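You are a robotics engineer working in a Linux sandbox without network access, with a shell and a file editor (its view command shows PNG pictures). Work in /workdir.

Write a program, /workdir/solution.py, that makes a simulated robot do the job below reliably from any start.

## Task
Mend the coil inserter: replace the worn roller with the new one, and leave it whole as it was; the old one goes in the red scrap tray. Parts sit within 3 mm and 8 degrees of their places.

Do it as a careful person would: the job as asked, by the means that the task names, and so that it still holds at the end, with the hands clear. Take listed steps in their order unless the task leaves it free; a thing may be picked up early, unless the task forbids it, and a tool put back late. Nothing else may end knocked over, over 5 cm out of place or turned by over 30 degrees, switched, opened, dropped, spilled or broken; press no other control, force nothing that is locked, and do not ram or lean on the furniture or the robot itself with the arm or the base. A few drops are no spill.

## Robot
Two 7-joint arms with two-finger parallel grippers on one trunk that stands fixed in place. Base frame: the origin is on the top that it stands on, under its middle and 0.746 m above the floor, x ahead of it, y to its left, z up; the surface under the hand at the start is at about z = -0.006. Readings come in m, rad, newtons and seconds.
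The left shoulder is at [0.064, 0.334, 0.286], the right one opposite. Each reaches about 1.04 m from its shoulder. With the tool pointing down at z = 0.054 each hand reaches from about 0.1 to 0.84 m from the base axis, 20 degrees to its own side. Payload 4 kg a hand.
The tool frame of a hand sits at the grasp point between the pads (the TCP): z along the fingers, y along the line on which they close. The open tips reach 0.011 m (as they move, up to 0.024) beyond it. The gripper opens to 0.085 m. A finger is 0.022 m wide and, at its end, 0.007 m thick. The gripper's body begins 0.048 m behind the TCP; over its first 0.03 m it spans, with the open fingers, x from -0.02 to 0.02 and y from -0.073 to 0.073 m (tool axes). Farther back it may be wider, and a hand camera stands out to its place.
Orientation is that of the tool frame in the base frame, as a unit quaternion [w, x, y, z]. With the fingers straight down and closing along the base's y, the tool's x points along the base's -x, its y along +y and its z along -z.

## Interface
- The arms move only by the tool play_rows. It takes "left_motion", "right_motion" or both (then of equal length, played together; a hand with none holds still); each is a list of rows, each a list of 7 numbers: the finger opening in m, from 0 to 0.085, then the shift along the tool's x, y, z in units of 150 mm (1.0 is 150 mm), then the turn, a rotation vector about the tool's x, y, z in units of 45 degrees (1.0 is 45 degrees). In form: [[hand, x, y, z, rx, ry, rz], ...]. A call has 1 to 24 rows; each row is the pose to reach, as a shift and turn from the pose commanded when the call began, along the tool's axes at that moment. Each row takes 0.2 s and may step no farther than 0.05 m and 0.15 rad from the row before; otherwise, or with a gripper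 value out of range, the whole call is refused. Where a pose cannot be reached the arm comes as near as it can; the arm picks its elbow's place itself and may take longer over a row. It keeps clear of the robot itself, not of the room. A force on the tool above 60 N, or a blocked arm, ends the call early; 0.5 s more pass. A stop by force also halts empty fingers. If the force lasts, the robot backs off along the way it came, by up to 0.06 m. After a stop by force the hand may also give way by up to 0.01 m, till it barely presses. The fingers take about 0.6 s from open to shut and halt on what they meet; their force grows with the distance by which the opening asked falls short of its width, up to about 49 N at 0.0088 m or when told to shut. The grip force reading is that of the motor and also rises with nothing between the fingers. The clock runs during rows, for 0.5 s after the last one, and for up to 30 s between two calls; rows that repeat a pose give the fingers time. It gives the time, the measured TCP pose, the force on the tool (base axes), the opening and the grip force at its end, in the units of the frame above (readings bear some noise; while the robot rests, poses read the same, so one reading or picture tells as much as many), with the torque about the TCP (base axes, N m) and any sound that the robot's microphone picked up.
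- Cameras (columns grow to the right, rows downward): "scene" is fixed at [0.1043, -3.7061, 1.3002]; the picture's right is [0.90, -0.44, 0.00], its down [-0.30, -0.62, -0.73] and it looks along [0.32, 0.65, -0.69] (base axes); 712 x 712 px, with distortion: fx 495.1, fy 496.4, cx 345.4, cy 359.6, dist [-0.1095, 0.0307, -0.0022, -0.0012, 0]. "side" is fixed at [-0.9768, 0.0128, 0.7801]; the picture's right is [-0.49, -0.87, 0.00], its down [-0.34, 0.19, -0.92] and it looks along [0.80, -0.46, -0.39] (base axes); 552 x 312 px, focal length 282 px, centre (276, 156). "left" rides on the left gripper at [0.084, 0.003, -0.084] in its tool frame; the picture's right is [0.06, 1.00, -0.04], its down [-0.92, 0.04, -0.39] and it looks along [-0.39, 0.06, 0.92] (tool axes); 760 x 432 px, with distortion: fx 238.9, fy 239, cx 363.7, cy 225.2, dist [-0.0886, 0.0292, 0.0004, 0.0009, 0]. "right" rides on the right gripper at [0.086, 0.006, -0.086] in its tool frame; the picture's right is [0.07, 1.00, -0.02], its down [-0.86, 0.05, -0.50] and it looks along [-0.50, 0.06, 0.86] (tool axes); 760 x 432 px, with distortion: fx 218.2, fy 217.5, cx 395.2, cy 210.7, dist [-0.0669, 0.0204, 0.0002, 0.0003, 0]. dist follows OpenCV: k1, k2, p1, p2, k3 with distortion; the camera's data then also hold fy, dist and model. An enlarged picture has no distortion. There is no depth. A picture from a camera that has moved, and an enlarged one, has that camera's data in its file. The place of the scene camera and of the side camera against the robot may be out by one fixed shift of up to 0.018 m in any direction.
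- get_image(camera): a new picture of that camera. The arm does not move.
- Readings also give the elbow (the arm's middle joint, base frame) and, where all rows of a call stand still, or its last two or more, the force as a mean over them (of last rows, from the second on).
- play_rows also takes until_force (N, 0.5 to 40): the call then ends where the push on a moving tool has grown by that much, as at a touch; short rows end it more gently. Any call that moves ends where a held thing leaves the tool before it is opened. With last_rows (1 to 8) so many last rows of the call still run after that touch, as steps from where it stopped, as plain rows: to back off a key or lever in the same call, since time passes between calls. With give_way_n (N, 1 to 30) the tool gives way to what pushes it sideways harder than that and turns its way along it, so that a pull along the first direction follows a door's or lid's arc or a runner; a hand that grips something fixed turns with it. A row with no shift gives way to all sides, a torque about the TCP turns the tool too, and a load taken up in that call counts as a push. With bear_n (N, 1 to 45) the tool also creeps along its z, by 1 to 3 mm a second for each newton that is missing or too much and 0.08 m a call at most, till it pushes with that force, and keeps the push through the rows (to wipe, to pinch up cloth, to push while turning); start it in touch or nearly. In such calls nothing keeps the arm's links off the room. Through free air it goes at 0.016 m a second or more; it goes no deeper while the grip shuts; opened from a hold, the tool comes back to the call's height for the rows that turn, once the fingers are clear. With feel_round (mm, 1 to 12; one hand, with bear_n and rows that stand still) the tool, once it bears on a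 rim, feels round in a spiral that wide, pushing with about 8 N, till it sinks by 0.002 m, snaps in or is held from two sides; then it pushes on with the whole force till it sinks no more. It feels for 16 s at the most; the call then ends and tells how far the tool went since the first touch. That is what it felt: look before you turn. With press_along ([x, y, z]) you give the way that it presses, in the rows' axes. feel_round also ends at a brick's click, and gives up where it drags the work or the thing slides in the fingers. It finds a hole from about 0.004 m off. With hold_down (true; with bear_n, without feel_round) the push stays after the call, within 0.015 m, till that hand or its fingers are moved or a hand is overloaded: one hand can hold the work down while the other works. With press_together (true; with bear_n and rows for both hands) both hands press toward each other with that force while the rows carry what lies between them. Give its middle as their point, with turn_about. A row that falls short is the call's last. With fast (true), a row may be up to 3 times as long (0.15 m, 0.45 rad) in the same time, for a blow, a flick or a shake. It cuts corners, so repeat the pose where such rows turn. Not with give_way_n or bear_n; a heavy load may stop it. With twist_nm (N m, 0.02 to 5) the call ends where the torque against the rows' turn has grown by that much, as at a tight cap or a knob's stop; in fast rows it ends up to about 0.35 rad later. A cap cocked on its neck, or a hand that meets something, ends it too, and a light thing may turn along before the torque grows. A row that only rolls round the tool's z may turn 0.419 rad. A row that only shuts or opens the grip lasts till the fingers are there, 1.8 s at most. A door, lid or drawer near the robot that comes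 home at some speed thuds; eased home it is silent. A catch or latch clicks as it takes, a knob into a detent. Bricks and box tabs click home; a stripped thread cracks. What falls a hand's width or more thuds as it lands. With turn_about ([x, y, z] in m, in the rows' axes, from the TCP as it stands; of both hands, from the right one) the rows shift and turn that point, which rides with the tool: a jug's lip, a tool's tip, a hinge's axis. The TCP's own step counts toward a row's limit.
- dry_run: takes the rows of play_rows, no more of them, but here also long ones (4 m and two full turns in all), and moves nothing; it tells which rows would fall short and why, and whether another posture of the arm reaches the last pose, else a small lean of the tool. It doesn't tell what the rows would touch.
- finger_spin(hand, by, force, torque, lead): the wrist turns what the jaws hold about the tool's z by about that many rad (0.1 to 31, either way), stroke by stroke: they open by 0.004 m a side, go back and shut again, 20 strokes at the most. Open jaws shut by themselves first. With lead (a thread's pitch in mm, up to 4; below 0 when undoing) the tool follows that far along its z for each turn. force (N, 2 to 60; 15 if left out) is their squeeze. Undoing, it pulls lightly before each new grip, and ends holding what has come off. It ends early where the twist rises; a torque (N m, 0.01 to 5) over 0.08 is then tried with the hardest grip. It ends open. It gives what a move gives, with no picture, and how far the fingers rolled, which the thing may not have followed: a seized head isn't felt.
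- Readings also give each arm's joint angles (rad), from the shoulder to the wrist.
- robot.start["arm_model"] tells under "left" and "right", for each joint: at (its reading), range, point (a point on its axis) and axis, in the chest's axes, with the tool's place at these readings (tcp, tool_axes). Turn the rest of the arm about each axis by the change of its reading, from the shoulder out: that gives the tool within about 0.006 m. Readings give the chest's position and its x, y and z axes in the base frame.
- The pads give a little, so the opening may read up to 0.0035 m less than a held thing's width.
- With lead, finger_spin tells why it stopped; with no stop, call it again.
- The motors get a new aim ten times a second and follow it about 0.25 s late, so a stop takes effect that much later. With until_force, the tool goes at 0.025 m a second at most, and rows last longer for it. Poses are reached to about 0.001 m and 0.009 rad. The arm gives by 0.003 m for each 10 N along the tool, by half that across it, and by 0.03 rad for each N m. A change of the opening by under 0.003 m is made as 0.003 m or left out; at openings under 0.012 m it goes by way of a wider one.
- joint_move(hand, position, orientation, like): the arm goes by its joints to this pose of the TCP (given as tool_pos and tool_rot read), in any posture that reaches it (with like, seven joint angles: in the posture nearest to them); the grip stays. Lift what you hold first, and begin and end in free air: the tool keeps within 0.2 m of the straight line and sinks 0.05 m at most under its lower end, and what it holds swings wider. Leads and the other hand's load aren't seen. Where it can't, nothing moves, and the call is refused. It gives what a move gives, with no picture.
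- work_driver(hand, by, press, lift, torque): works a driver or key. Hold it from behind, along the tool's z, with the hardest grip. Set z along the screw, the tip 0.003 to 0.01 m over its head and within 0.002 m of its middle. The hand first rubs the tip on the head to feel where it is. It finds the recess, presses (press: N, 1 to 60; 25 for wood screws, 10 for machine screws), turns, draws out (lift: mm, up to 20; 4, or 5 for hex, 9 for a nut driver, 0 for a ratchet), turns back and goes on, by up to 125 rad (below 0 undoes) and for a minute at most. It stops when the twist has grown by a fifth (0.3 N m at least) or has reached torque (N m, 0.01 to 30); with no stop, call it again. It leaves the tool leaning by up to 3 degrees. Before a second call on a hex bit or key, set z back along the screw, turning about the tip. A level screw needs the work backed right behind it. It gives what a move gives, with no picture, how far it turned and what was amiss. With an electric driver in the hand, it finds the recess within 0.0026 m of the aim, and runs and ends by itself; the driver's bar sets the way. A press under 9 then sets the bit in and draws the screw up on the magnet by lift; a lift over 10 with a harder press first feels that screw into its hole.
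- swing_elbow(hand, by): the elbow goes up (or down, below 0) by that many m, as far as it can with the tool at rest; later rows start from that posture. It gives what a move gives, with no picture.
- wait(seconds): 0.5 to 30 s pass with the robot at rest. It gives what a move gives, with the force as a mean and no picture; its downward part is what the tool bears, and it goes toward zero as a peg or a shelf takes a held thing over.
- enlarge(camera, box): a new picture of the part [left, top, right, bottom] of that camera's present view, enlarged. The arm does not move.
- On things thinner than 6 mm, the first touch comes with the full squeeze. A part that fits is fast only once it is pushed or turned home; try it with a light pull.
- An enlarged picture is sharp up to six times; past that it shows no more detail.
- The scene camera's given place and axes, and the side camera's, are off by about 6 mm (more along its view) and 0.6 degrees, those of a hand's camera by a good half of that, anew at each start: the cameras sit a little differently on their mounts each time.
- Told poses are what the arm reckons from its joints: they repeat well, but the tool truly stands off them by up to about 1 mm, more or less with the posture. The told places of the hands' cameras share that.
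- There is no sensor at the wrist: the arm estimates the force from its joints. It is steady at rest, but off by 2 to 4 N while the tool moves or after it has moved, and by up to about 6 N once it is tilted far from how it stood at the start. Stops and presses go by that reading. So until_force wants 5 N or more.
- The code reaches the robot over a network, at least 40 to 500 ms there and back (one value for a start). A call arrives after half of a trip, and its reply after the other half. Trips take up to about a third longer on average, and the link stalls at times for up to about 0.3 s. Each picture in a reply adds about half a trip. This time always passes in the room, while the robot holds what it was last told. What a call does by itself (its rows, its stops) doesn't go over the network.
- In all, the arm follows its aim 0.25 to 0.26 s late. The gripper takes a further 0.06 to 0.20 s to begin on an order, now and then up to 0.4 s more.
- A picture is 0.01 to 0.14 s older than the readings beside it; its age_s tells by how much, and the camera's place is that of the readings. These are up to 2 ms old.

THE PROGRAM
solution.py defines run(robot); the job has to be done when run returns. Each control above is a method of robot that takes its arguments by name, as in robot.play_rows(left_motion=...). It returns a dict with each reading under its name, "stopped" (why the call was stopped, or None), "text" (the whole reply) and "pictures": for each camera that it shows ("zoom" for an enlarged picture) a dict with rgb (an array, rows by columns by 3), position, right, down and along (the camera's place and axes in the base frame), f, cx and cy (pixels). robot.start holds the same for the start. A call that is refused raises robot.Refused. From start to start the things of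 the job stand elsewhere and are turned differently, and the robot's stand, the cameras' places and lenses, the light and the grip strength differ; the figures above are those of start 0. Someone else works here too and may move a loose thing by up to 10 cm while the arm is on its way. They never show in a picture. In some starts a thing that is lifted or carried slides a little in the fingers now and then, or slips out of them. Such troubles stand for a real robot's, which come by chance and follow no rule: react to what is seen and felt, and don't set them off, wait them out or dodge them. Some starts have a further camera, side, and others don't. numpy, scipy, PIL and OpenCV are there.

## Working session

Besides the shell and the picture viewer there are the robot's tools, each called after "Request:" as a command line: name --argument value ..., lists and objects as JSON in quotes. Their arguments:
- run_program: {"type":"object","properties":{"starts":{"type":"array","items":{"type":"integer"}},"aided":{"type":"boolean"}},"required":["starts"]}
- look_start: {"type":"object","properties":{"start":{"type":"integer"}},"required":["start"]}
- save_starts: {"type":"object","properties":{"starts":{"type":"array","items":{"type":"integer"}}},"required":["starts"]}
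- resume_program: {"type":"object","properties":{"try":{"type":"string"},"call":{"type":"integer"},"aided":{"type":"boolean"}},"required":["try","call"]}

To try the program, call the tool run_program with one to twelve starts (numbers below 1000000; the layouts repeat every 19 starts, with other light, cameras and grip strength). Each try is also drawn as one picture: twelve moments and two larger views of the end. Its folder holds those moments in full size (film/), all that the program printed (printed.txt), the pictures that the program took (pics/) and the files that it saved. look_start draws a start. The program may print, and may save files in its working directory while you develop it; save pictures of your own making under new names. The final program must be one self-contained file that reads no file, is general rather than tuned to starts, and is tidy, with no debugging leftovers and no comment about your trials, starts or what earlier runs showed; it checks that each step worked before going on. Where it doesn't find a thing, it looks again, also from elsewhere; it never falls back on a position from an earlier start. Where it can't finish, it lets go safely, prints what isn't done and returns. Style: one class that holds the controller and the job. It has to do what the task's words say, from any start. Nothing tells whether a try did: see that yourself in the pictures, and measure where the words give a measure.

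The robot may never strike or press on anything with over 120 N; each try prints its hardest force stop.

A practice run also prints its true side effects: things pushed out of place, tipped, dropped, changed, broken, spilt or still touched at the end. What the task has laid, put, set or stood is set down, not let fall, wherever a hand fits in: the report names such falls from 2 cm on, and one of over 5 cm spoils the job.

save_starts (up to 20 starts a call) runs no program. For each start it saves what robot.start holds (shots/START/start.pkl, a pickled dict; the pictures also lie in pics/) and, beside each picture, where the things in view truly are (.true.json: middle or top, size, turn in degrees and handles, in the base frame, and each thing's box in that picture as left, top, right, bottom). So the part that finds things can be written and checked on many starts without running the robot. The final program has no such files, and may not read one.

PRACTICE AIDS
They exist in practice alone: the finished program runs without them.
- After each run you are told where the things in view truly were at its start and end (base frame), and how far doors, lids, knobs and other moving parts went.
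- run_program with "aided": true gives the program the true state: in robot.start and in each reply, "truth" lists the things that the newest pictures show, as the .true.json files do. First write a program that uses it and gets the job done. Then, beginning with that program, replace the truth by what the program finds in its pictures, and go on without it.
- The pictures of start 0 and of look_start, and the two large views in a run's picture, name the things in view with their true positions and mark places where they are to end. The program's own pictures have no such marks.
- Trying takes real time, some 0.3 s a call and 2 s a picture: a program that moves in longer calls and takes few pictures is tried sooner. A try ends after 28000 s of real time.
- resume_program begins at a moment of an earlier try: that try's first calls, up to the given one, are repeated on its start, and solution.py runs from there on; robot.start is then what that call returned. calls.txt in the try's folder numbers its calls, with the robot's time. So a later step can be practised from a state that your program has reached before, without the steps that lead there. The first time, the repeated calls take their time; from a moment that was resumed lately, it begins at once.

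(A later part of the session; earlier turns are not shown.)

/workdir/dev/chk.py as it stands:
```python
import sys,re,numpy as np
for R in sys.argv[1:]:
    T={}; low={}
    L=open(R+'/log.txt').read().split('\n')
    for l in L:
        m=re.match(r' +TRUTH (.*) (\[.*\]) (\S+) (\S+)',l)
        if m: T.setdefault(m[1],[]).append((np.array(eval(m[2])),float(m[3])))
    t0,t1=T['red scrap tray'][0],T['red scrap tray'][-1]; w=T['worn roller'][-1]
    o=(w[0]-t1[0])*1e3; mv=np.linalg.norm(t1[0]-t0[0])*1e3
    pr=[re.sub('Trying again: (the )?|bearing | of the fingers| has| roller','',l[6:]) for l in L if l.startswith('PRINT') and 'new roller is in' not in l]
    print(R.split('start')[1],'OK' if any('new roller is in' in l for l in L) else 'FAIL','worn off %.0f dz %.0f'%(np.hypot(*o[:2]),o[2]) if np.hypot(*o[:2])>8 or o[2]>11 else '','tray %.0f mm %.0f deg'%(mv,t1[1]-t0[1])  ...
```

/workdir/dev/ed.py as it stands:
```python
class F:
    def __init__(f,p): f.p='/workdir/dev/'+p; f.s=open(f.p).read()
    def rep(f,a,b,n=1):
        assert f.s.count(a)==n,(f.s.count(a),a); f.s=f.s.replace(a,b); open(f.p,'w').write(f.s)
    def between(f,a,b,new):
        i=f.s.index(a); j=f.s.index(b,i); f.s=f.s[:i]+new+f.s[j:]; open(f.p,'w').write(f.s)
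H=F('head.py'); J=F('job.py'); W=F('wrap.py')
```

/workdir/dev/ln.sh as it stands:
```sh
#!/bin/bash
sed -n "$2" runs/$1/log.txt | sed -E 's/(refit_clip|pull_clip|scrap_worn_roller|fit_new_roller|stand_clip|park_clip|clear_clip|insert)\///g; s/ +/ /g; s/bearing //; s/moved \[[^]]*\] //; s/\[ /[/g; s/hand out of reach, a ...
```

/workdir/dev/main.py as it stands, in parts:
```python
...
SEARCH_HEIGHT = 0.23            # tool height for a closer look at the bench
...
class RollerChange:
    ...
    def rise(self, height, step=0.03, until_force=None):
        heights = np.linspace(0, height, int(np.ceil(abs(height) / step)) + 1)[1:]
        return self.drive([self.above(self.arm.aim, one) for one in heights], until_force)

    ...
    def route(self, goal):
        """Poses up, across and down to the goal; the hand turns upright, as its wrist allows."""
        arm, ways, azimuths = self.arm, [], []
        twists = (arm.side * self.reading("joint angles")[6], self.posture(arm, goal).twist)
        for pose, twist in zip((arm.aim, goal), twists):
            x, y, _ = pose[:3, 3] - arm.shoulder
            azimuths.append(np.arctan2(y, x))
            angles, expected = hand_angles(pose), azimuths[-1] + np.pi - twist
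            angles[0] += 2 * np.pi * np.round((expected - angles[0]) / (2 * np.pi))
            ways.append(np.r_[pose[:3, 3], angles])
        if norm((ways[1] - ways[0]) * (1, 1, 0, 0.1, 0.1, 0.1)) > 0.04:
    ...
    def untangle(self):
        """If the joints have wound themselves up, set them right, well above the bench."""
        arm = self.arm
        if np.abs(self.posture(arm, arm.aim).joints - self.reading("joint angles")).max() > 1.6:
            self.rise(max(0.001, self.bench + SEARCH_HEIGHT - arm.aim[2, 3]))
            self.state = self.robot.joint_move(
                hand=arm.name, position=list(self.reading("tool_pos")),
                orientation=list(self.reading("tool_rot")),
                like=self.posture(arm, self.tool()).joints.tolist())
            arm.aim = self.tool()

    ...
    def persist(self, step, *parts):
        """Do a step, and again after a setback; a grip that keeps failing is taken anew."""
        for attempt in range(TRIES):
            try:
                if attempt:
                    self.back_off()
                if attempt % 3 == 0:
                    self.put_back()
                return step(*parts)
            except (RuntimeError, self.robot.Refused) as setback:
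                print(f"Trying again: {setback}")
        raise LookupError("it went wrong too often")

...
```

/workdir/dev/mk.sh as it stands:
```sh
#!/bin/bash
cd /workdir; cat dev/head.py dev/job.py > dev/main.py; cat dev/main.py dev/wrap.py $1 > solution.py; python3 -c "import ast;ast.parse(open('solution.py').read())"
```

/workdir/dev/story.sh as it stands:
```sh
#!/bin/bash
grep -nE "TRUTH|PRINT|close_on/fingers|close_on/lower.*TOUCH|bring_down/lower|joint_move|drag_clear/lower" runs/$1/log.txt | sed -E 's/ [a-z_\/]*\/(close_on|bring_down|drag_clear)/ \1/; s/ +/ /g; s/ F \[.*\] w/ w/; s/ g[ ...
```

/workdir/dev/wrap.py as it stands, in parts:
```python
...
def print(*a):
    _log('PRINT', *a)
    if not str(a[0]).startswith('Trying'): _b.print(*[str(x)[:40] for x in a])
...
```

Request:
run_program --starts '[157,158,159,160,161,163,164,165,166,168,169,172]' --aided true

```text
start 157: the program ran to its end; ended at 312 s after 181 calls; force stops 0; side effects: none; picture: runs/035_start157/film.png
truly, at the start (base frame, m): new roller middle [0.427, 0.101, 0.016], turned 128.0 degrees; bearing clip middle [0.353, -0.042, 0.08], turned -97.0 degrees; bearing clip middle [0.334, -0.198, 0.08], turned -97.0 degrees; worn roller middle [0.343, -0.12, 0.061], turned -97.0 degrees; scrap tray top [0.274, -0.301, 0.003], turned -91.0 degrees; banded greyboard pack middle [0.488, -0.589, 0.027], turned -110.0 degrees; banded greyboard pack middle [0.489, -0.586, 0.009], turned -106.0 degrees; roller leaflet middle [0.588, -0.179, 0.129], turned -98.0 degrees; green binding disc middle [0.421, 0.249, 0.021], turned -7.0 degrees; red binding disc middle [0.378, 0.254, 0.021], turned -7.0 degrees; blue binding disc middle [0.336, 0.259, 0.021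], turned -7.0 degrees; disc binding leaflet middle [0.668, 0.385, 0.129], turned -97.0 degrees; red scrap tray middle [0.274, -0.301, 0.013], turned -91.0 degrees; yellow binding disc middle [0.293, 0.264, 0.021], turned -7.0 degrees
truly, at the end (base frame, m): new roller middle [0.343, -0.12, 0.061], turned -97.0 degrees; bearing clip middle [0.353, -0.042, 0.08], turned -97.0 degrees; bearing clip middle [0.334, -0.198, 0.08], turned -97.0 degrees; worn roller middle [0.272, -0.297, 0.02], turned 179.0 degrees; scrap tray top [0.274, -0.301, 0.003], turned -91.0 degrees; punched pocket notebook middle [0.397, 0.584, 0.056], turned -7.0 degrees
The new roller is in, both clips are hom

start 158: the program ran to its end; ended at 303 s after 186 calls; force stops 0; side effects: none; picture: runs/035_start158/film.png
truly, at the start (base frame, m): new roller middle [0.401, 0.199, 0.016], turned -23.0 degrees; bearing clip middle [0.331, 0.021, 0.081], turned -87.0 degrees; bearing clip middle [0.341, -0.14, 0.081], turned -87.0 degrees; worn roller middle [0.336, -0.06, 0.062], turned -87.0 degrees; scrap tray top [0.286, -0.222, 0.003], turned -93.0 degrees; roller leaflet middle [0.564, -0.09, 0.133], turned -88.0 degrees; banded greyboard pack middle [0.551, -0.488, 0.027], turned -87.0 degrees; red scrap tray middle [0.286, -0.222, 0.014], turned -93.0 degrees; green binding disc middle [0.339, 0.316, 0.018], turned 3.0 degrees; banded greyboard pack middle [0.551, -0.484, 0.008], turned -83.0 degrees; red binding disc middle [0.301, 0.314, 0.018], turned 3.0 degrees; blue binding disc middle [0.263, 0.311, 0.018], turned 3.0 degrees; yellow binding disc middle [0.226, 0.309, 0.018], turned 3.0 degrees; disc binding leaflet middle [0.565, 0.495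, 0.133], turned -87.0 degrees
truly, at the end (base frame, m): new roller middle [0.336, -0.059, 0.062], turned -87.0 degrees; bearing clip middle [0.331, 0.021, 0.081], turned -87.0 degrees; bearing clip middle [0.341, -0.14, 0.081], turned -87.0 degrees; worn roller middle [0.288, -0.226, 0.02], turned -4.0 degrees; scrap tray top [0.287, -0.222, 0.003], turned -93.0 degrees; punched pocket notebook middle [0.262, 0.642, 0.048], turned 3.0 degrees; yellow binding disc middle [0.226, 0.309, 0.018], turned 3.0 degrees; blue binding disc middle [0.263, 0.311, 0.018], turned 3.0 degrees
The new roller is in, both clips are hom

start 159: the program ran to its end; ended at 341 s after 220 calls; force stops 0; side effects: none; picture: runs/035_start159/film.png
truly, at the start (base frame, m): new roller middle [0.253, 0.011, 0.013], turned -79.0 degrees; bearing clip middle [0.346, 0.02, 0.077], turned -88.0 degrees; bearing clip middle [0.352, -0.141, 0.077], turned -88.0 degrees; worn roller middle [0.349, -0.06, 0.058], turned -88.0 degrees; scrap tray top [0.301, -0.284, -0.001], turned -75.0 degrees; roller leaflet middle [0.567, 0.025, 0.135], turned -91.0 degrees; banded greyboard pack middle [0.582, -0.53, 0.023], turned -131.0 degrees; red scrap tray middle [0.301, -0.284, 0.009], turned -75.0 degrees; banded greyboard pack middle [0.584, -0.527, 0.005], turned -127.0 degrees; green binding disc middle [0.36, 0.315, 0.015], turned 2.0 degrees; red binding disc middle [0.322, 0.314, 0.015], turned 2.0 degrees; blue binding disc middle [0.284, 0.312, 0.015], turned 2.0 degrees; yellow binding disc middle [0.245, 0.31, 0.015], turned 2.0 degrees
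truly, at the end (base frame, m): new roller middle [0.349, -0.061, 0.058], turned -88.0 degrees; bearing clip middle [0.346, 0.02, 0.077], turned -88.0 degrees; bearing clip middle [0.352, -0.141, 0.077], turned -89.0 degrees; worn roller middle [0.301, -0.288, 0.016], turned -165.0 degrees; scrap tray top [0.301, -0.284, -0.001], turned -75.0 degrees; punched pocket notebook middle [0.289, 0.643, 0.046], turned 2.0 degrees; yellow binding disc middle [0.245, 0.31, 0.015], turned 2.0 degrees; blue binding disc middle [0.284, 0.312, 0.015], turned 2.0 degrees
The new roller is in, both clips are hom

start 160: the program ran to its end; ended at 249 s after 170 calls; force stops 0; side effects: none; picture: runs/035_start160/film.png
truly, at the start (base frame, m): new roller middle [0.166, 0.07, 0.017], turned -34.0 degrees; bearing clip middle [0.363, 0.023, 0.088], turned -88.0 degrees; bearing clip middle [0.37, -0.154, 0.088], turned -88.0 degrees; worn roller middle [0.366, -0.065, 0.067], turned -88.0 degrees; scrap tray top [0.378, -0.306, 0.002], turned -116.0 degrees; roller leaflet middle [0.579, 0.044, 0.129], turned -85.0 degrees; red scrap tray middle [0.378, -0.306, 0.011], turned -116.0 degrees; green binding disc middle [0.382, 0.311, 0.018], turned 2.0 degrees; red binding disc middle [0.342, 0.31, 0.018], turned 2.0 degrees; blue binding disc middle [0.301, 0.308, 0.018], turned 2.0 degrees; yellow binding disc middle [0.261, 0.306, 0.018], turned 2.0 degrees; banded greyboard pack middle [0.611, -0.547, 0.027], turned -107.0 degrees; banded greyboard pack middle [0.611, -0.543, 0.008], turned -103.0 degrees
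truly, at the end (base frame, m): new roller middle [0.366, -0.065, 0.067], turned -88.0 degrees; bearing clip middle [0.363, 0.023, 0.088], turned -88.0 degrees; bearing clip middle [0.37, -0.154, 0.088], turned -88.0 degrees; worn roller middle [0.38, -0.307, 0.02], turned -26.0 degrees; punched pocket notebook middle [0.308, 0.638, 0.051], turned 2.0 degrees
The new roller is in, both clips are hom

start 161: the program ran to its end; ended at 335 s after 205 calls; force stops 0; side effects: none; picture: runs/035_start161/film.png
truly, at the start (base frame, m): new roller middle [0.287, 0.124, 0.02], turned 14.0 degrees; bearing clip middle [0.341, 0.029, 0.082], turned -76.0 degrees; bearing clip middle [0.381, -0.137, 0.082], turned -76.0 degrees; worn roller middle [0.361, -0.054, 0.062], turned -76.0 degrees; scrap tray top [0.331, -0.251, -0.001], turned 96.0 degrees; red scrap tray middle [0.331, -0.251, 0.009], turned 96.0 degrees; roller leaflet middle [0.602, 0.029, 0.121], turned -77.0 degrees; banded greyboard pack middle [0.692, -0.481, 0.022], turned -77.0 degrees; green binding disc middle [0.302, 0.317, 0.016], turned 14.0 degrees; red binding disc middle [0.262, 0.307, 0.016], turned 14.0 degrees; banded greyboard pack middle [0.691, -0.477, 0.005], turned -73.0 degrees; blue binding disc middle [0.223, 0.298, 0.016], turned 14.0 degrees; yellow binding disc middle [0.184, 0.288, 0.016], turned 14.0 degrees
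truly, at the end (base frame, m): new roller middle [0.361, -0.055, 0.062], turned 104.0 degrees; bearing clip middle [0.341, 0.029, 0.082], turned -74.0 degrees; bearing clip middle [0.381, -0.137, 0.082], turned -76.0 degrees; worn roller middle [0.332, -0.254, 0.017], turned 6.0 degrees; scrap tray top [0.331, -0.251, -0.001], turned 96.0 degrees; yellow binding disc middle [0.184, 0.288, 0.016], turned 14.0 degrees; blue binding disc middle [0.223, 0.298, 0.016], turned 14.0 degrees; red binding disc middle [0.262, 0.307, 0.016], turned 14.0 degrees; green binding disc middle [0.302, 0.317, 0.016], turned 14.0 degrees
The new roller is in, both clips are hom

start 163: the program ran to its end; ended at 315 s after 194 calls; force stops 0; side effects: none; picture: runs/035_start163/film.png
truly, at the start (base frame, m): new roller middle [0.206, 0.227, 0.012], turned 17.0 degrees; bearing clip middle [0.293, 0.05, 0.076], turned -77.0 degrees; bearing clip middle [0.33, -0.106, 0.076], turned -77.0 degrees; worn roller middle [0.311, -0.028, 0.057], turned -77.0 degrees; scrap tray top [0.365, -0.227, -0.001], turned -95.0 degrees; red scrap tray middle [0.365, -0.227, 0.009], turned -95.0 degrees; roller leaflet middle [0.567, 0.032, 0.13], turned -77.0 degrees; green binding disc middle [0.25, 0.343, 0.013], turned 13.0 degrees; red binding disc middle [0.214, 0.334, 0.013], turned 13.0 degrees
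truly, at the end (base frame, m): new roller middle [0.312, -0.028, 0.057], turned 103.0 degrees; bearing clip middle [0.293, 0.05, 0.076], turned -78.0 degrees; bearing clip middle [0.33, -0.106, 0.076], turned -76.0 degrees; worn roller middle [0.364, -0.223, 0.015], turned -5.0 degrees; scrap tray top [0.366, -0.227, -0.001], turned -95.0 degrees; punched pocket notebook middle [0.12, 0.651, 0.044], turned 13.0 degrees; disc binding leaflet middle [0.444, 0.557, 0.13], turned -77.0 degrees; blue binding disc middle [0.177, 0.325, 0.013], turned 13.0 degrees; yellow binding disc middle [0.141, 0.317, 0.013], turned 13.0 degrees; green binding disc middle [0.25, 0.343, 0.013], turned 13.0 degrees
The new roller is in, both clips are hom

start 164: the program ran to its end; ended at 268 s after 171 calls; force stops 0; side effects: none; picture: runs/035_start164/film.png
truly, at the start (base frame, m): new roller middle [0.345, 0.143, 0.017], turned 163.0 degrees; bearing clip middle [0.339, -0.058, 0.082], turned -89.0 degrees; bearing clip middle [0.342, -0.22, 0.082], turned -89.0 degrees; worn roller middle [0.34, -0.139, 0.063], turned -89.0 degrees; scrap tray top [0.328, -0.379, 0.004], turned -96.0 degrees; roller leaflet middle [0.588, -0.062, 0.136], turned -90.0 degrees; red scrap tray middle [0.328, -0.379, 0.014], turned -96.0 degrees; banded greyboard pack middle [0.58, -0.633, 0.025], turned -67.0 degrees; banded greyboard pack middle [0.578, -0.629, 0.008], turned -64.0 degrees; green binding disc middle [0.359, 0.237, 0.019], turned 1.0 degrees
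truly, at the end (base frame, m): new roller middle [0.341, -0.138, 0.063], turned 91.0 degrees; bearing clip middle [0.339, -0.058, 0.082], turned -88.0 degrees; bearing clip middle [0.342, -0.22, 0.082], turned -86.0 degrees; worn roller middle [0.328, -0.377, 0.021], turned 174.0 degrees; scrap tray top [0.328, -0.379, 0.004], turned -96.0 degrees; punched pocket notebook middle [0.297, 0.566, 0.049], turned 1.0 degrees; red scrap tray middle [0.328, -0.379, 0.014], turned -96.0 degrees
The new roller is in, both clips are hom

start 165: the program ran to its end; ended at 315 s after 168 calls; force stops 0; side effects: none; picture: runs/035_start165/film.png
truly, at the start (base frame, m): new roller middle [0.252, 0.069, 0.015], turned -163.0 degrees; bearing clip middle [0.311, 0.033, 0.083], turned -76.0 degrees; bearing clip middle [0.351, -0.133, 0.083], turned -76.0 degrees; worn roller middle [0.331, -0.05, 0.063], turned -76.0 degrees; scrap tray top [0.332, -0.297, 0.001], turned -91.0 degrees; roller leaflet middle [0.579, -0.091, 0.129], turned -79.0 degrees; red scrap tray middle [0.332, -0.297, 0.01], turned -91.0 degrees
truly, at the end (base frame, m): new roller middle [0.332, -0.051, 0.063], turned -76.0 degrees; bearing clip middle [0.311, 0.033, 0.083], turned -75.0 degrees; bearing clip middle [0.351, -0.133, 0.083], turned -75.0 degrees; worn roller middle [0.334, -0.301, 0.018], turned -1.0 degrees; scrap tray top [0.332, -0.297, 0.001], turned -91.0 degrees; punched pocket notebook middle [0.135, 0.628, 0.053], turned 14.0 degrees; disc binding leaflet middle [0.459, 0.537, 0.129], turned -76.0 degrees; blue binding disc middle [0.192, 0.302, 0.018], turned 14.0 degrees; red binding disc middle [0.234, 0.313, 0.018], turned 14.0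 degrees; yellow binding disc middle [0.15, 0.292, 0.018], turned 14.0 degrees; green binding disc middle [0.276, 0.323, 0.018], turned 14.0 degrees
The new roller is in, both clips are hom

start 166: the program ran to its end; ended at 255 s after 171 calls; force stops 0; side effects: none; picture: runs/035_start166/film.png
truly, at the start (base frame, m): new roller middle [0.18, 0.016, 0.017], turned -67.0 degrees; bearing clip middle [0.289, 0.028, 0.086], turned -85.0 degrees; bearing clip middle [0.304, -0.144, 0.086], turned -85.0 degrees; worn roller middle [0.297, -0.058, 0.066], turned -85.0 degrees; scrap tray top [0.256, -0.239, 0.003], turned -99.0 degrees; roller leaflet middle [0.55, -0.085, 0.142], turned -84.0 degrees; red scrap tray middle [0.256, -0.239, 0.012], turned -99.0 degrees; banded greyboard pack middle [0.564, -0.472, 0.026], turned -103.0 degrees; window handle middle [0.696, 0.101, 0.735], turned to 0.0 degrees (shut 0.0, open 90.0)
truly, at the end (base frame, m): new roller middle [0.296, -0.059, 0.066], turned -85.0 degrees; bearing clip middle [0.289, 0.028, 0.086], turned -84.0 degrees; bearing clip middle [0.304, -0.144, 0.086], turned -85.0 degrees; worn roller middle [0.256, -0.237, 0.02], turned -9.0 degrees; scrap tray top [0.256, -0.24, 0.003], turned -99.0 degrees; punched pocket notebook middle [0.207, 0.642, 0.052], turned 5.0 degrees; yellow binding disc middle [0.174, 0.309, 0.019], turned 5.0 degrees; blue binding disc middle [0.215, 0.312, 0.019], turned 5.0 degrees; red binding disc middle [0.256, 0.314, 0.019], turned 5.0 degrees; green binding disc middle [0.296, 0.318, 0.019], turned 5.0 degrees
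truly, parts that move: window handle turns from 0 (shut) to 90 (open) degrees: 0 at the start, 0 to 0 on the way, 0 at the end
The new roller is in, both clips are hom

start 168: the program ran to its end; ended at 262 s after 175 calls; force stops 0; side effects: none; picture: runs/035_start168/film.png
truly, at the start (base frame, m): new roller middle [0.236, -0.04, 0.013], turned -128.0 degrees; bearing clip middle [0.365, -0.016, 0.076], turned -95.0 degrees; bearing clip middle [0.349, -0.174, 0.076], turned -95.0 degrees; worn roller middle [0.357, -0.095, 0.057], turned -95.0 degrees; scrap tray top [0.34, -0.278, 0.0], turned -127.0 degrees; roller leaflet middle [0.589, -0.123, 0.123], turned -97.0 degrees; red scrap tray middle [0.34, -0.278, 0.009], turned -127.0 degrees; green binding disc middle [0.423, 0.276, 0.016], turned -5.0 degrees; red binding disc middle [0.382, 0.279, 0.016], turned -5.0 degrees; blue binding disc middle [0.341, 0.283, 0.016], turned -5.0 degrees; banded greyboard pack middle [0.51, -0.615, 0.023], turned -108.0 degrees; yellow binding disc middle [0.301, 0.287, 0.016], turned -5.0 degrees; disc binding leaflet middle [0.67, 0.417, 0.123], turned -95.0 degrees; banded greyboard pack middle [0.511, -0.612, 0.005], turned -105.0 degrees
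truly, at the end (base frame, m): new roller middle [0.357, -0.095, 0.057], turned -95.0 degrees; bearing clip middle [0.365, -0.016, 0.076], turned -94.0 degrees; bearing clip middle [0.349, -0.174, 0.076], turned -96.0 degrees; worn roller middle [0.343, -0.274, 0.016], turned -38.0 degrees; scrap tray top [0.34, -0.278, 0.0], turned -127.0 degrees; punched pocket notebook middle [0.393, 0.609, 0.049], turned -5.0 degrees
The new roller is in, both clips are hom

start 169: the program ran to its end; ended at 246 s after 163 calls; force stops 0; side effects: none; picture: runs/035_start169/film.png
truly, at the start (base frame, m): new roller middle [0.288, 0.157, 0.015], turned -153.0 degrees; bearing clip middle [0.331, -0.012, 0.079], turned -81.0 degrees; bearing clip middle [0.355, -0.17, 0.079], turned -81.0 degrees; worn roller middle [0.343, -0.091, 0.06], turned -81.0 degrees; scrap tray top [0.307, -0.344, 0.002], turned -85.0 degrees; red scrap tray middle [0.307, -0.344, 0.013], turned -85.0 degrees; banded greyboard pack middle [0.611, -0.55, 0.027], turned -44.0 degrees; roller leaflet middle [0.586, -0.053, 0.131], turned -81.0 degrees; banded greyboard pack middle [0.608, -0.548, 0.008], turned -40.0 degrees; green binding disc middle [0.32, 0.284, 0.02], turned 9.0 degrees; red binding disc middle [0.278, 0.278, 0.02], turned 9.0 degrees; blue binding disc middle [0.235, 0.271, 0.02], turned 9.0 degrees; yellow binding disc middle [0.193, 0.265, 0.02], turned 9.0 degrees
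truly, at the end (base frame, m): new roller middle [0.344, -0.09, 0.06], turned -81.0 degrees; bearing clip middle [0.331, -0.012, 0.079], turned -82.0 degrees; bearing clip middle [0.355, -0.17, 0.079], turned -81.0 degrees; worn roller middle [0.306, -0.344, 0.019], turned 5.0 degrees; scrap tray top [0.307, -0.344, 0.002], turned -85.0 degrees; punched pocket notebook middle [0.207, 0.601, 0.055], turned 9.0 degrees; red scrap tray middle [0.307, -0.344, 0.013], turned -85.0 degrees
The new roller is in, both clips are hom

start 172: the program ran to its end; ended at 336 s after 182 calls; force stops 0; side effects: none; picture: runs/035_start172/film.png
truly, at the start (base frame, m): new roller middle [0.319, 0.153, 0.013], turned 16.0 degrees; bearing clip middle [0.343, -0.039, 0.081], turned -95.0 degrees; bearing clip middle [0.329, -0.208, 0.081], turned -95.0 degrees; worn roller middle [0.336, -0.124, 0.061], turned -95.0 degrees; scrap tray top [0.267, -0.337, -0.001], turned -117.0 degrees; roller leaflet middle [0.583, -0.225, 0.118], turned -94.0 degrees; red scrap tray middle [0.267, -0.337, 0.008], turned -117.0 degrees; banded greyboard pack middle [0.528, -0.635, 0.021], turned -115.0 degrees; banded greyboard pack middle [0.529, -0.632, 0.003], turned -111.0 degrees; green binding disc middle [0.395, 0.248, 0.015], turned -5.0 degrees; red binding disc middle [0.355, 0.251, 0.015], turned -5.0 degrees
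truly, at the end (base frame, m): new roller middle [0.336, -0.125, 0.061], turned 85.0 degrees; bearing clip middle [0.343, -0.039, 0.081], turned -95.0 degrees; bearing clip middle [0.329, -0.208, 0.081], turned -96.0 degrees; worn roller middle [0.267, -0.337, 0.016], turned -27.0 degrees; scrap tray top [0.268, -0.338, -0.001], turned -117.0 degrees; punched pocket notebook middle [0.361, 0.581, 0.047], turned -5.0 degrees; red scrap tray middle [0.268, -0.338, 0.008], turned -117.0 degrees
The new roller is in, both clips are hom
```

```bash
cd /workdir; python3 dev/chk.py runs/035*
```

```text
157 OK   something is in the way of the new
158 OK   fingers missed the new
159 OK   clip slipped out; it found no way there; nothing moved
160 OK   
161 OK   fingers missed the clip
163 OK   
164 OK   
165 OK   
166 OK   
168 OK   
169 OK   
172 OK   something is in the way of the new; new is not where it was
```

```bash
cd /workdir; for r in 157 158 172; do dev/story.sh 035_start$r | grep -B2 -A2 "PRINT [st]" | cut -c1-100; echo; done; grep -n "" runs/035_start159/log.txt | grep -v " fit " | grep -B8 -A6 "no way there" | sed -E 's/refit_clip.(stand_clip.park_clip.)?//; s/ +/ /g; s/hand out of reach, approached as far as the arm can//' | cut -c1-260
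```

```text
194: TRUTH worn roller [0.272, -0.297, 0.02] 179.0 11
216:96 close_on/lower r [0.4235, 0.0992, 0.0378] [-51 12 0] w 0.0424
218:PRINT something is in the way of the new roller
231:104 close_on/fingers r [0.3997, 0.1283, 0.0337] [129 -12 0] w 0.0328
289:112 bring_down/lower r [0.3391, -0.1589, 0.0784] [-97 -2 0] w 0.0328

248:100 close_on/fingers r [0.3987, 0.1967, 0.0323] [-23 12 0] w 0.0094
249:101 close_on/fingers r [0.3993, 0.1963, 0.0325] [-23 12 0] w 0.0436
250:PRINT the fingers missed the new roller
253: TRUTH new roller [0.314, 0.246, 0.016] -21.0 59
290:112 close_on/fingers r [0.3134, 0.2459, 0.0331] [-21 0 0] w 0.0335

210:90 close_on/lower r [0.3192, 0.1548, 0.0458] [-163 0 0] w 0.0451
211:91 close_on/lower r [0.3197, 0.1576, 0.0434] [-163 -1 0] w 0.0451
212:PRINT something is in the way of the new roller
215: TRUTH new roller [0.259, 0.167, 0.012] -8.0 124
223:PRINT the new roller is not where it was
262:105 close_on/fingers r [0.2609, 0.1668, 0.0295] [172 0 0] w 0.0352
320:113 bring_down/lower r [0.337, -0.1237, 0.0824] [-94 0 0] w 0.0352

495:167 265s take/close_on/fingers l [0.2692, -0.0127, 0.0338] [0 0 0] F [2 2 2] w 0.015 g48 j3,7 -2.8 2.6 dq -3.0,-1.3,-2.8,0.0,-0.4,0.0,0.5 
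496: INHAND bearing clip [ 3.3 0.8 25.8] -90.0 40
498:169 267s take/lift/rise l [0.269, -0.0135, 0.058] [0 0 0] F [2 0 1] w 0.015 g48 j3,7 -2.8 2.5 dq -2.9,-1.2,-2.8,0.0,-0.4,0.0,0.4 
499: INHAND bearing clip [ 3.1 0.6 26. ] -90.0 40
501:171 270s carry/travel l [0.2488, 0.0446, 0.0786] [ 48 0 -23] F [ 1 0 -1] w 0.015 g48 j3,7 -2.2 1.5 dq -2.6,-1.4,-2.2,-0.0,-0.8,-0.0,0.9 {'left ': "row 10 (row 10: the arm would meet the robot's body; short by 0.001 m and 0.122 rad)"}
502:172 271s carry/travel/arrive l [0.2488, 0.0447, 0.0785] [ 48 0 -23] F [ 2 0 -1] w 0.015 g48 j3,7 -2.2 1.5 dq -2.6,-1.4,-2.2,-0.0,-0.8,-0.0,0.9 
503:173 274s carry/travel/retrace l [0.2693, -0.013, 0.057] [0 0 0] F [ 2 1 -1] w 0.015 g48 j3,7 -2.7 2.6 dq -2.9,-1.2,-2.7,0.0,-0.4,0.0,0.5 
504:174 276s carry/travel/untangle/rise l [0.2701, -0.013, 0.2275] [0 0 0] F [ 0 -1 -1] w 0.015 g48 j3,7 -2.6 2.4 dq -2.8,-0.7,-2.6,-0.0,-0.2,0.0,0.3 
505:PRINT Trying again: it found no way there; nothing moved
506:175 277s back_off/rise l [0.2701, -0.013, 0.228] [0 0 0] F [ 1 0 -1] w 0.015 g48 j3,7 -2.6 2.4 dq -2.8,-0.7,-2.6,-0.0,-0.2,0.0,0.3 
507:176 278s clip_places/free_spots/bare_bench/hover/travel l [0.2366, -0.0652, 0.2261] [0 0 0] F [ 1 1 -2] w 0.015 g48 j3,7 -2.6 2.3 dq -2.8,-0.8,-2.6,-0.0,-0.2,0.0,0.3 
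508: INHAND bearing clip [ 2.7 1.1 26.1] -90.0 40
509: INHAND bearing clip [ 2.7 1.1 25.1] -90.0 40
511:179 286s carry/travel l [0.2382, -0.0177, 0.066] [ 92 0 -40] F [ 0 1 -1] w 0.015 g48 j3,7 -2.3 0.8 dq -2.8,-2.1,-2.3,-0.0,-0.6,0.1,0.6 
512:180 288s carry/travel swing_elbow l [0.2383, -0.0175, 0.0662] [ 92 0 -39] F [ 1 0 -2] w 0.015 g48 j3,7 -2.9 0.4 dq -3.1,-2.0,-2.9,0.0,-0.1,-0.0,0.2 
```

```bash
cd /workdir; cat > /tmp/dq.py <<'EOF'
import re,sys,glob
import numpy as np
for r in sys.argv[1:]:
    L=open(r+'/log.txt').read().splitlines()
    first={};mx={'l':0,'r':0};short=0;jm=0;nw=0
    for i,l in enumerate(L):
        m=re.search(r' ([lr]) \[.* dq (\S+)',l)
        if 'fell short' in l: short+=1
        if 'no way there' in l: nw+=1
        if 'joint_move' in l: jm+=1
        if m:
            d=np.abs(np.array(m[2].split(','),float)).max()
            mx[m[1]]=max(mx[m[1]],d)
            if d>1.6 and m[1] not in first: first[m[1]]=(i+1,l.split()[2][-40:])
    if max(mx.values())>1.6 or short: print(r[5:],mx,first,'short',short,'jm',jm,'refused',nw)
EOF
python3 /tmp/dq.py runs/02[5-7]* runs/029* runs/03[0-2]* runs/034* runs/035* 2>&1 | sed 's/np.float64//g' | cut -c1-230; ls -d runs/02[5-7]* runs/029* runs/03[0-2]* runs/034* runs/035* | wc -l
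```

```text
025_start116 {'l': (1.0), 'r': (2.3)} {'r': (524, 'efit_clip/stand_clip/locate/hover/travel')} short 0 jm 0 refused 0
025_start117 {'l': (3.1), 'r': (3.2)} {'r': (26, 'd_loose_things/switch_to/stand_by/travel'), 'l': (1484, 'p/locate/hover/switch_to/stand_by/travel')} short 0 jm 0 refused 0
025_start118 {'l': (1.8), 'r': (2.9)} {'r': (286, 'scrap_worn_roller/locate/hover/travel'), 'l': (847, 'withdraw/stand_by/travel')} short 0 jm 0 refused 0
025_start119 {'l': (1.9), 'r': (2.0)} {'r': (25, 'd_loose_things/switch_to/stand_by/travel'), 'l': (619, 'park_clip/take/switch_to/stand_by/travel')} short 0 jm 0 refused 0
025_start120 {'l': (1.8), 'r': (1.9)} {'r': (25, 'd_loose_things/switch_to/stand_by/travel'), 'l': (320, 'r/locate/hover/switch_to/stand_by/travel')} short 0 jm 0 refused 0
025_start121 {'l': (1.9), 'r': (3.2)} {'r': (8, 'get_ready/stand_by/travel'), 'l': (438, 'park_clip/take/switch_to/stand_by/travel')} short 0 jm 0 refused 0
025_start122 {'l': (1.7), 'r': (3.1)} {'r': (25, 'd_loose_things/switch_to/stand_by/travel'), 'l': (225, 'r/locate/hover/switch_to/stand_by/travel')} short 0 jm 0 refused 0
025_start123 {'l': (1.8), 'r': (3.1)} {'r': (8, 'get_ready/stand_by/travel'), 'l': (691, 'withdraw/stand_by/travel')} short 0 jm 0 refused 0
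Traceback (most recent call last):
  File "/tmp/dq.py", line 4, in <module>
    L=open(r+'/log.txt').read().splitlines()
      ~~~~^^^^^^^^^^^^^^
FileNotFoundError: [Errno 2] No such file or directory: 'runs/026_start124/log.txt'
64
```

```bash
cd /workdir; cat > /tmp/dq.py <<'EOF'
import re,sys,os
import numpy as np
n=0
for r in sys.argv[1:]:
    if not os.path.exists(r+'/log.txt'): continue
    n+=1
    L=open(r+'/log.txt').read().splitlines()
    first={};short=0;jm=0;nw=0;cnt={'l':0,'r':0}
    for i,l in enumerate(L):
        m=re.search(r' ([lr]) \[.* dq (\S+)',l)
        if 'fell short' in l: short+=1
        if 'no way there' in l: nw+=1
        if 'joint_move' in l: jm+=1
        if m and 'close_on/fingers' in l:
            d=np.abs(np.array(m[2].split(','),float))
            if d[0]>1.6 : cnt[m[1]]+=1; first.setdefault(m[1],i+1)
    if first or short: print(r[5:],cnt,first,'short',short,'jm',jm,'refused',nw)
print(n)
EOF
python3 /tmp/dq.py runs/02[5-9]* runs/03[0-2]* runs/034* runs/035* 2>&1 | cut -c1-230; grep -n "" runs/035_start159/log.txt | grep " l \[" | sed -E 's/ +/ /g; s/ F \[.*j3,7//' | awk -F'dq ' '{split($2,a,","); if (a[1]>1||a[1]<-1) print}' | head -14 | cut -c1-170
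```

```text
025_start117 {'l': 0, 'r': 8} {'r': 1941} short 0 jm 0 refused 0
025_start118 {'l': 0, 'r': 1} {'r': 358} short 0 jm 0 refused 0
025_start121 {'l': 0, 'r': 11} {'r': 251} short 0 jm 0 refused 0
025_start122 {'l': 0, 'r': 3} {'r': 245} short 0 jm 0 refused 0
025_start123 {'l': 0, 'r': 4} {'r': 278} short 0 jm 0 refused 0
027_start124 {'l': 0, 'r': 1} {'r': 142} short 0 jm 0 refused 0
027_start127 {'l': 0, 'r': 1} {'r': 148} short 0 jm 0 refused 0
029_start136 {'l': 0, 'r': 1} {'r': 183} short 0 jm 0 refused 0
029_start137 {'l': 0, 'r': 1} {'r': 211} short 0 jm 0 refused 0
029_start139 {'l': 0, 'r': 3} {'r': 125} short 0 jm 0 refused 0
029_start140 {'l': 0, 'r': 1} {'r': 270} short 0 jm 0 refused 0
029_start141 {'l': 0, 'r': 1} {'r': 210} short 0 jm 0 refused 0
029_start142 {'l': 0, 'r': 3} {'r': 66} short 0 jm 0 refused 0
029_start143 {'l': 0, 'r': 1} {'r': 178} short 0 jm 0 refused 0
029_start144 {'l': 0, 'r': 3} {'r': 133} short 0 jm 0 refused 0
029_start146 {'l': 0, 'r': 1} {'r': 208} short 0 jm 0 refused 0
030_start148 {'l': 0, 'r': 1} {'r': 96} short 1 jm 1 refused 0
030_start149 {'l': 0, 'r': 1} {'r': 269} short 0 jm 0 refused 0
030_start150 {'l': 0, 'r': 1} {'r': 186} short 0 jm 0 refused 0
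030_start151 {'l': 0, 'r': 1} {'r': 182} short 0 jm 0 refused 0
030_start152 {'l': 0, 'r': 0} {} short 5 jm 0 refused 0
031_start152 {'l': 0, 'r': 2} {'r': 621} short 4 jm 0 refused 0
031_start154 {'l': 0, 'r': 0} {} short 1 jm 0 refused 0
031_start156 {'l': 2, 'r': 0} {'l': 295} short 0 jm 0 refused 0
032_start162 {'l': 0, 'r': 3} {'r': 234} short 6 jm 1 refused 0
032_start167 {'l': 4, 'r': 0} {'l': 424} short 0 jm 0 refused 1
032_start171 {'l': 0, 'r': 0} {} short 5 jm 2 refused 12
032_start173 {'l': 0, 'r': 4} {'r': 229} short 0 jm 0 refused 0
035_start157 {'l': 1, 'r': 0} {'l': 340} short 0 jm 0 refused 0
035_start158 {'l': 0, 'r': 7} {'r': 126} short 0 jm 0 refused 0
035_start159 {'l': 4, 'r': 1} {'r': 274, 'l': 407} short 0 jm 0 refused 1
035_start160 {'l': 0, 'r': 1} {'r': 211} short 0 jm 0 refused 0
035_start161 {'l': 0, 'r': 3} {'r': 181} short 0 jm 0 refused 0
035_start163 {'l': 0, 'r': 3} {'r': 231} short 0 jm 0 refused 0
035_start165 {'l': 0, 'r': 1} {'r': 213} short 0 jm 0 refused 0
035_start168 {'l': 0, 'r': 2} {'r': 65} short 0 jm 0 refused 0
52
248:85 138s scrap_worn_roller/hover/switch_to/stand_by/travel l [0.2404, 0.4466, 0.3226] [135 0 0] 0.7 0.9 dq 1.1,-0.2,0.7,0.0,0.3,0.1,-0.4 
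250:87 142s scrap_worn_roller/hover/switch_to/stand_by/travel l [0.1392, 0.5456, 0.3666] [160 0 0] 0.7 1.2 dq 1.1,-0.1,0.7,0.0,0.2,0.0,-0.4 
402:113 192s refit_clip/insert/take/travel l [0.1791, -0.0457, 0.1149] [92 0 0] -2.0 1.1 dq -2.5,-1.2,-2.0,-0.0,-0.8,0.3,0.8 
403:114 194s refit_clip/insert/take/travel swing_elbow l [0.1791, -0.0456, 0.115] [92 0 0] -2.8 0.6 dq -3.0,-0.9,-2.8,0.0,-0.2,0.0,0.3 
405:116 196s refit_clip/insert/take/close_on/travel l [0.1786, -0.045, 0.0696] [92 0 0] -2.8 0.7 dq -2.9,-1.1,-2.8,0.0,-0.4,0.0,0.4 
406:117 198s refit_clip/insert/take/close_on/lower l [0.1792, -0.0456, 0.035] [92 0 0] -2.7 0.8 dq -2.9,-1.3,-2.7,0.0,-0.5,0.1,0.6 
407:118 200s refit_clip/insert/take/close_on/fingers l [0.1791, -0.0456, 0.035] [92 0 0] -2.7 0.8 dq -2.9,-1.3,-2.7,0.0,-0.5,0.1,0.6 
410:120 202s refit_clip/insert/take/lift/rise l [0.179, -0.0456, 0.0584] [92 0 0] -2.7 0.8 dq -2.9,-1.2,-2.7,0.0,-0.5,0.1,0.5 
413:122 205s refit_clip/insert/carry/travel l [0.2866, -0.0038, 0.118] [92 0 0] -2.6 1.0 dq -2.8,-1.0,-2.6,-0.0,-0.4,0.1,0.4 {'stopped': 'stopped in row 7 (left hand): th
415:123 206s back_off/rise l [0.2867, -0.0036, 0.1622] [92 0 0] -2.5 1.0 dq -2.8,-0.9,-2.5,-0.0,-0.3,0.1,0.4 
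416:124 208s refit_clip/locate/hover/travel l [0.2858, -0.002, 0.227] [90 0 0] -2.5 0.9 dq -2.7,-0.7,-2.5,-0.0,-0.2,0.0,0.3 
442:127 213s refit_clip/locate/hover/travel l [0.2689, -0.0144, 0.2272] [30 0 0] -2.6 1.9 dq -2.8,-0.7,-2.6,-0.0,-0.2,0.0,0.3 
453:129 216s refit_clip/insert/take/travel l [0.2579, -0.1652, 0.115] [92 0 0] -2.5 0.8 dq -2.8,-1.5,-2.5,-0.0,-0.5,0.1,0.5 
454:130 218s refit_clip/insert/take/travel swing_elbow l [0.2572, -0.165, 0.115] [92 0 0] -2.9 0.5 dq -3.1,-1.4,-2.9,0.0,-0.2,0.0,0.2 
```

```bash
cd /workdir/dev; cat > /tmp/e.py <<'EOF'
from ed import *
J.rep('''self.rise(max(0.001, self.bench + SEARCH_HEIGHT - arm.aim[2, 3]))''','''self.rise(max(0.02, self.bench + SEARCH_HEIGHT - arm.aim[2, 3]))''')
J.rep('''except (RuntimeError, self.robot.Refused) as setback:''','''except (RuntimeError, ValueError, cv2.error, self.robot.Refused) as setback:''')
J.rep('''        """Poses up, across and down to the goal; the hand turns upright, as its wrist allows."""
''','''        """Poses up, across and down to the goal.

        The hand passes in front of its shoulder and turns upright, the way its wrist allows.
        """
''')
EOF
PYTHONPATH=. python3 /tmp/e.py; cd ..; dev/mk.sh; awk 'length>100{print FILENAME": "FNR}' dev/main.py; python3 - <<'EOF'
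import ast,re,collections
s=open('/workdir/dev/main.py').read(); t=ast.parse(s)
names=[n.name for n in ast.walk(t) if isinstance(n,(ast.FunctionDef,ast.ClassDef))]+[x.id for n in t.body if isinstance(n,ast.Assign) for x in n.targets if isinstance(x,ast.Name)]+[a.asname or a.name for n in t.body if isinstance(n,(ast.Import,ast.ImportFrom)) for a in n.names]
print([n for n in names if len(re.findall(r'\b'+n+r'\b',s))<2])
for f in ast.walk(t):
    if isinstance(f,ast.FunctionDef):
        st={n.id for n in ast.walk(f) if isinstance(n,ast.Name) and isinstance(n.ctx,ast.Store)}|{a.arg for a in f.args.args}
        ld={n.id for n in ast.walk(f) if isinstance(n,ast.Name) and isinstance(n.ctx,ast.Load)}
        if st-ld-{'_'}: print(f.name,st-ld-{'_'})
print(re.findall(r'(?i)truth|trial\w*|start \d|earlier|debug',s))
EOF
sed -n 584,596p dev/main.py; cp dev/main.py solution.py; cp dev/main.py dev/main_v8.py
```

```text
['__init__']
['trial', 'trial', 'trial']
    ripples = np.fft.rfft((profile - uniform_filter1d(profile, 10))[10:-10].reshape(-1, 10))[:, 1]
    return abs(np.mean(ripples / (np.abs(ripples) + 0.005)))


# ---------------------------------------------------------------------------- the job

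class RollerChange:
    """Drives one arm at a time through the repair.

    A step that goes wrong raises RuntimeError and is tried again from a fresh look;
    LookupError means that the job can't go on. A part is astray while its place is unknown.
    """
```

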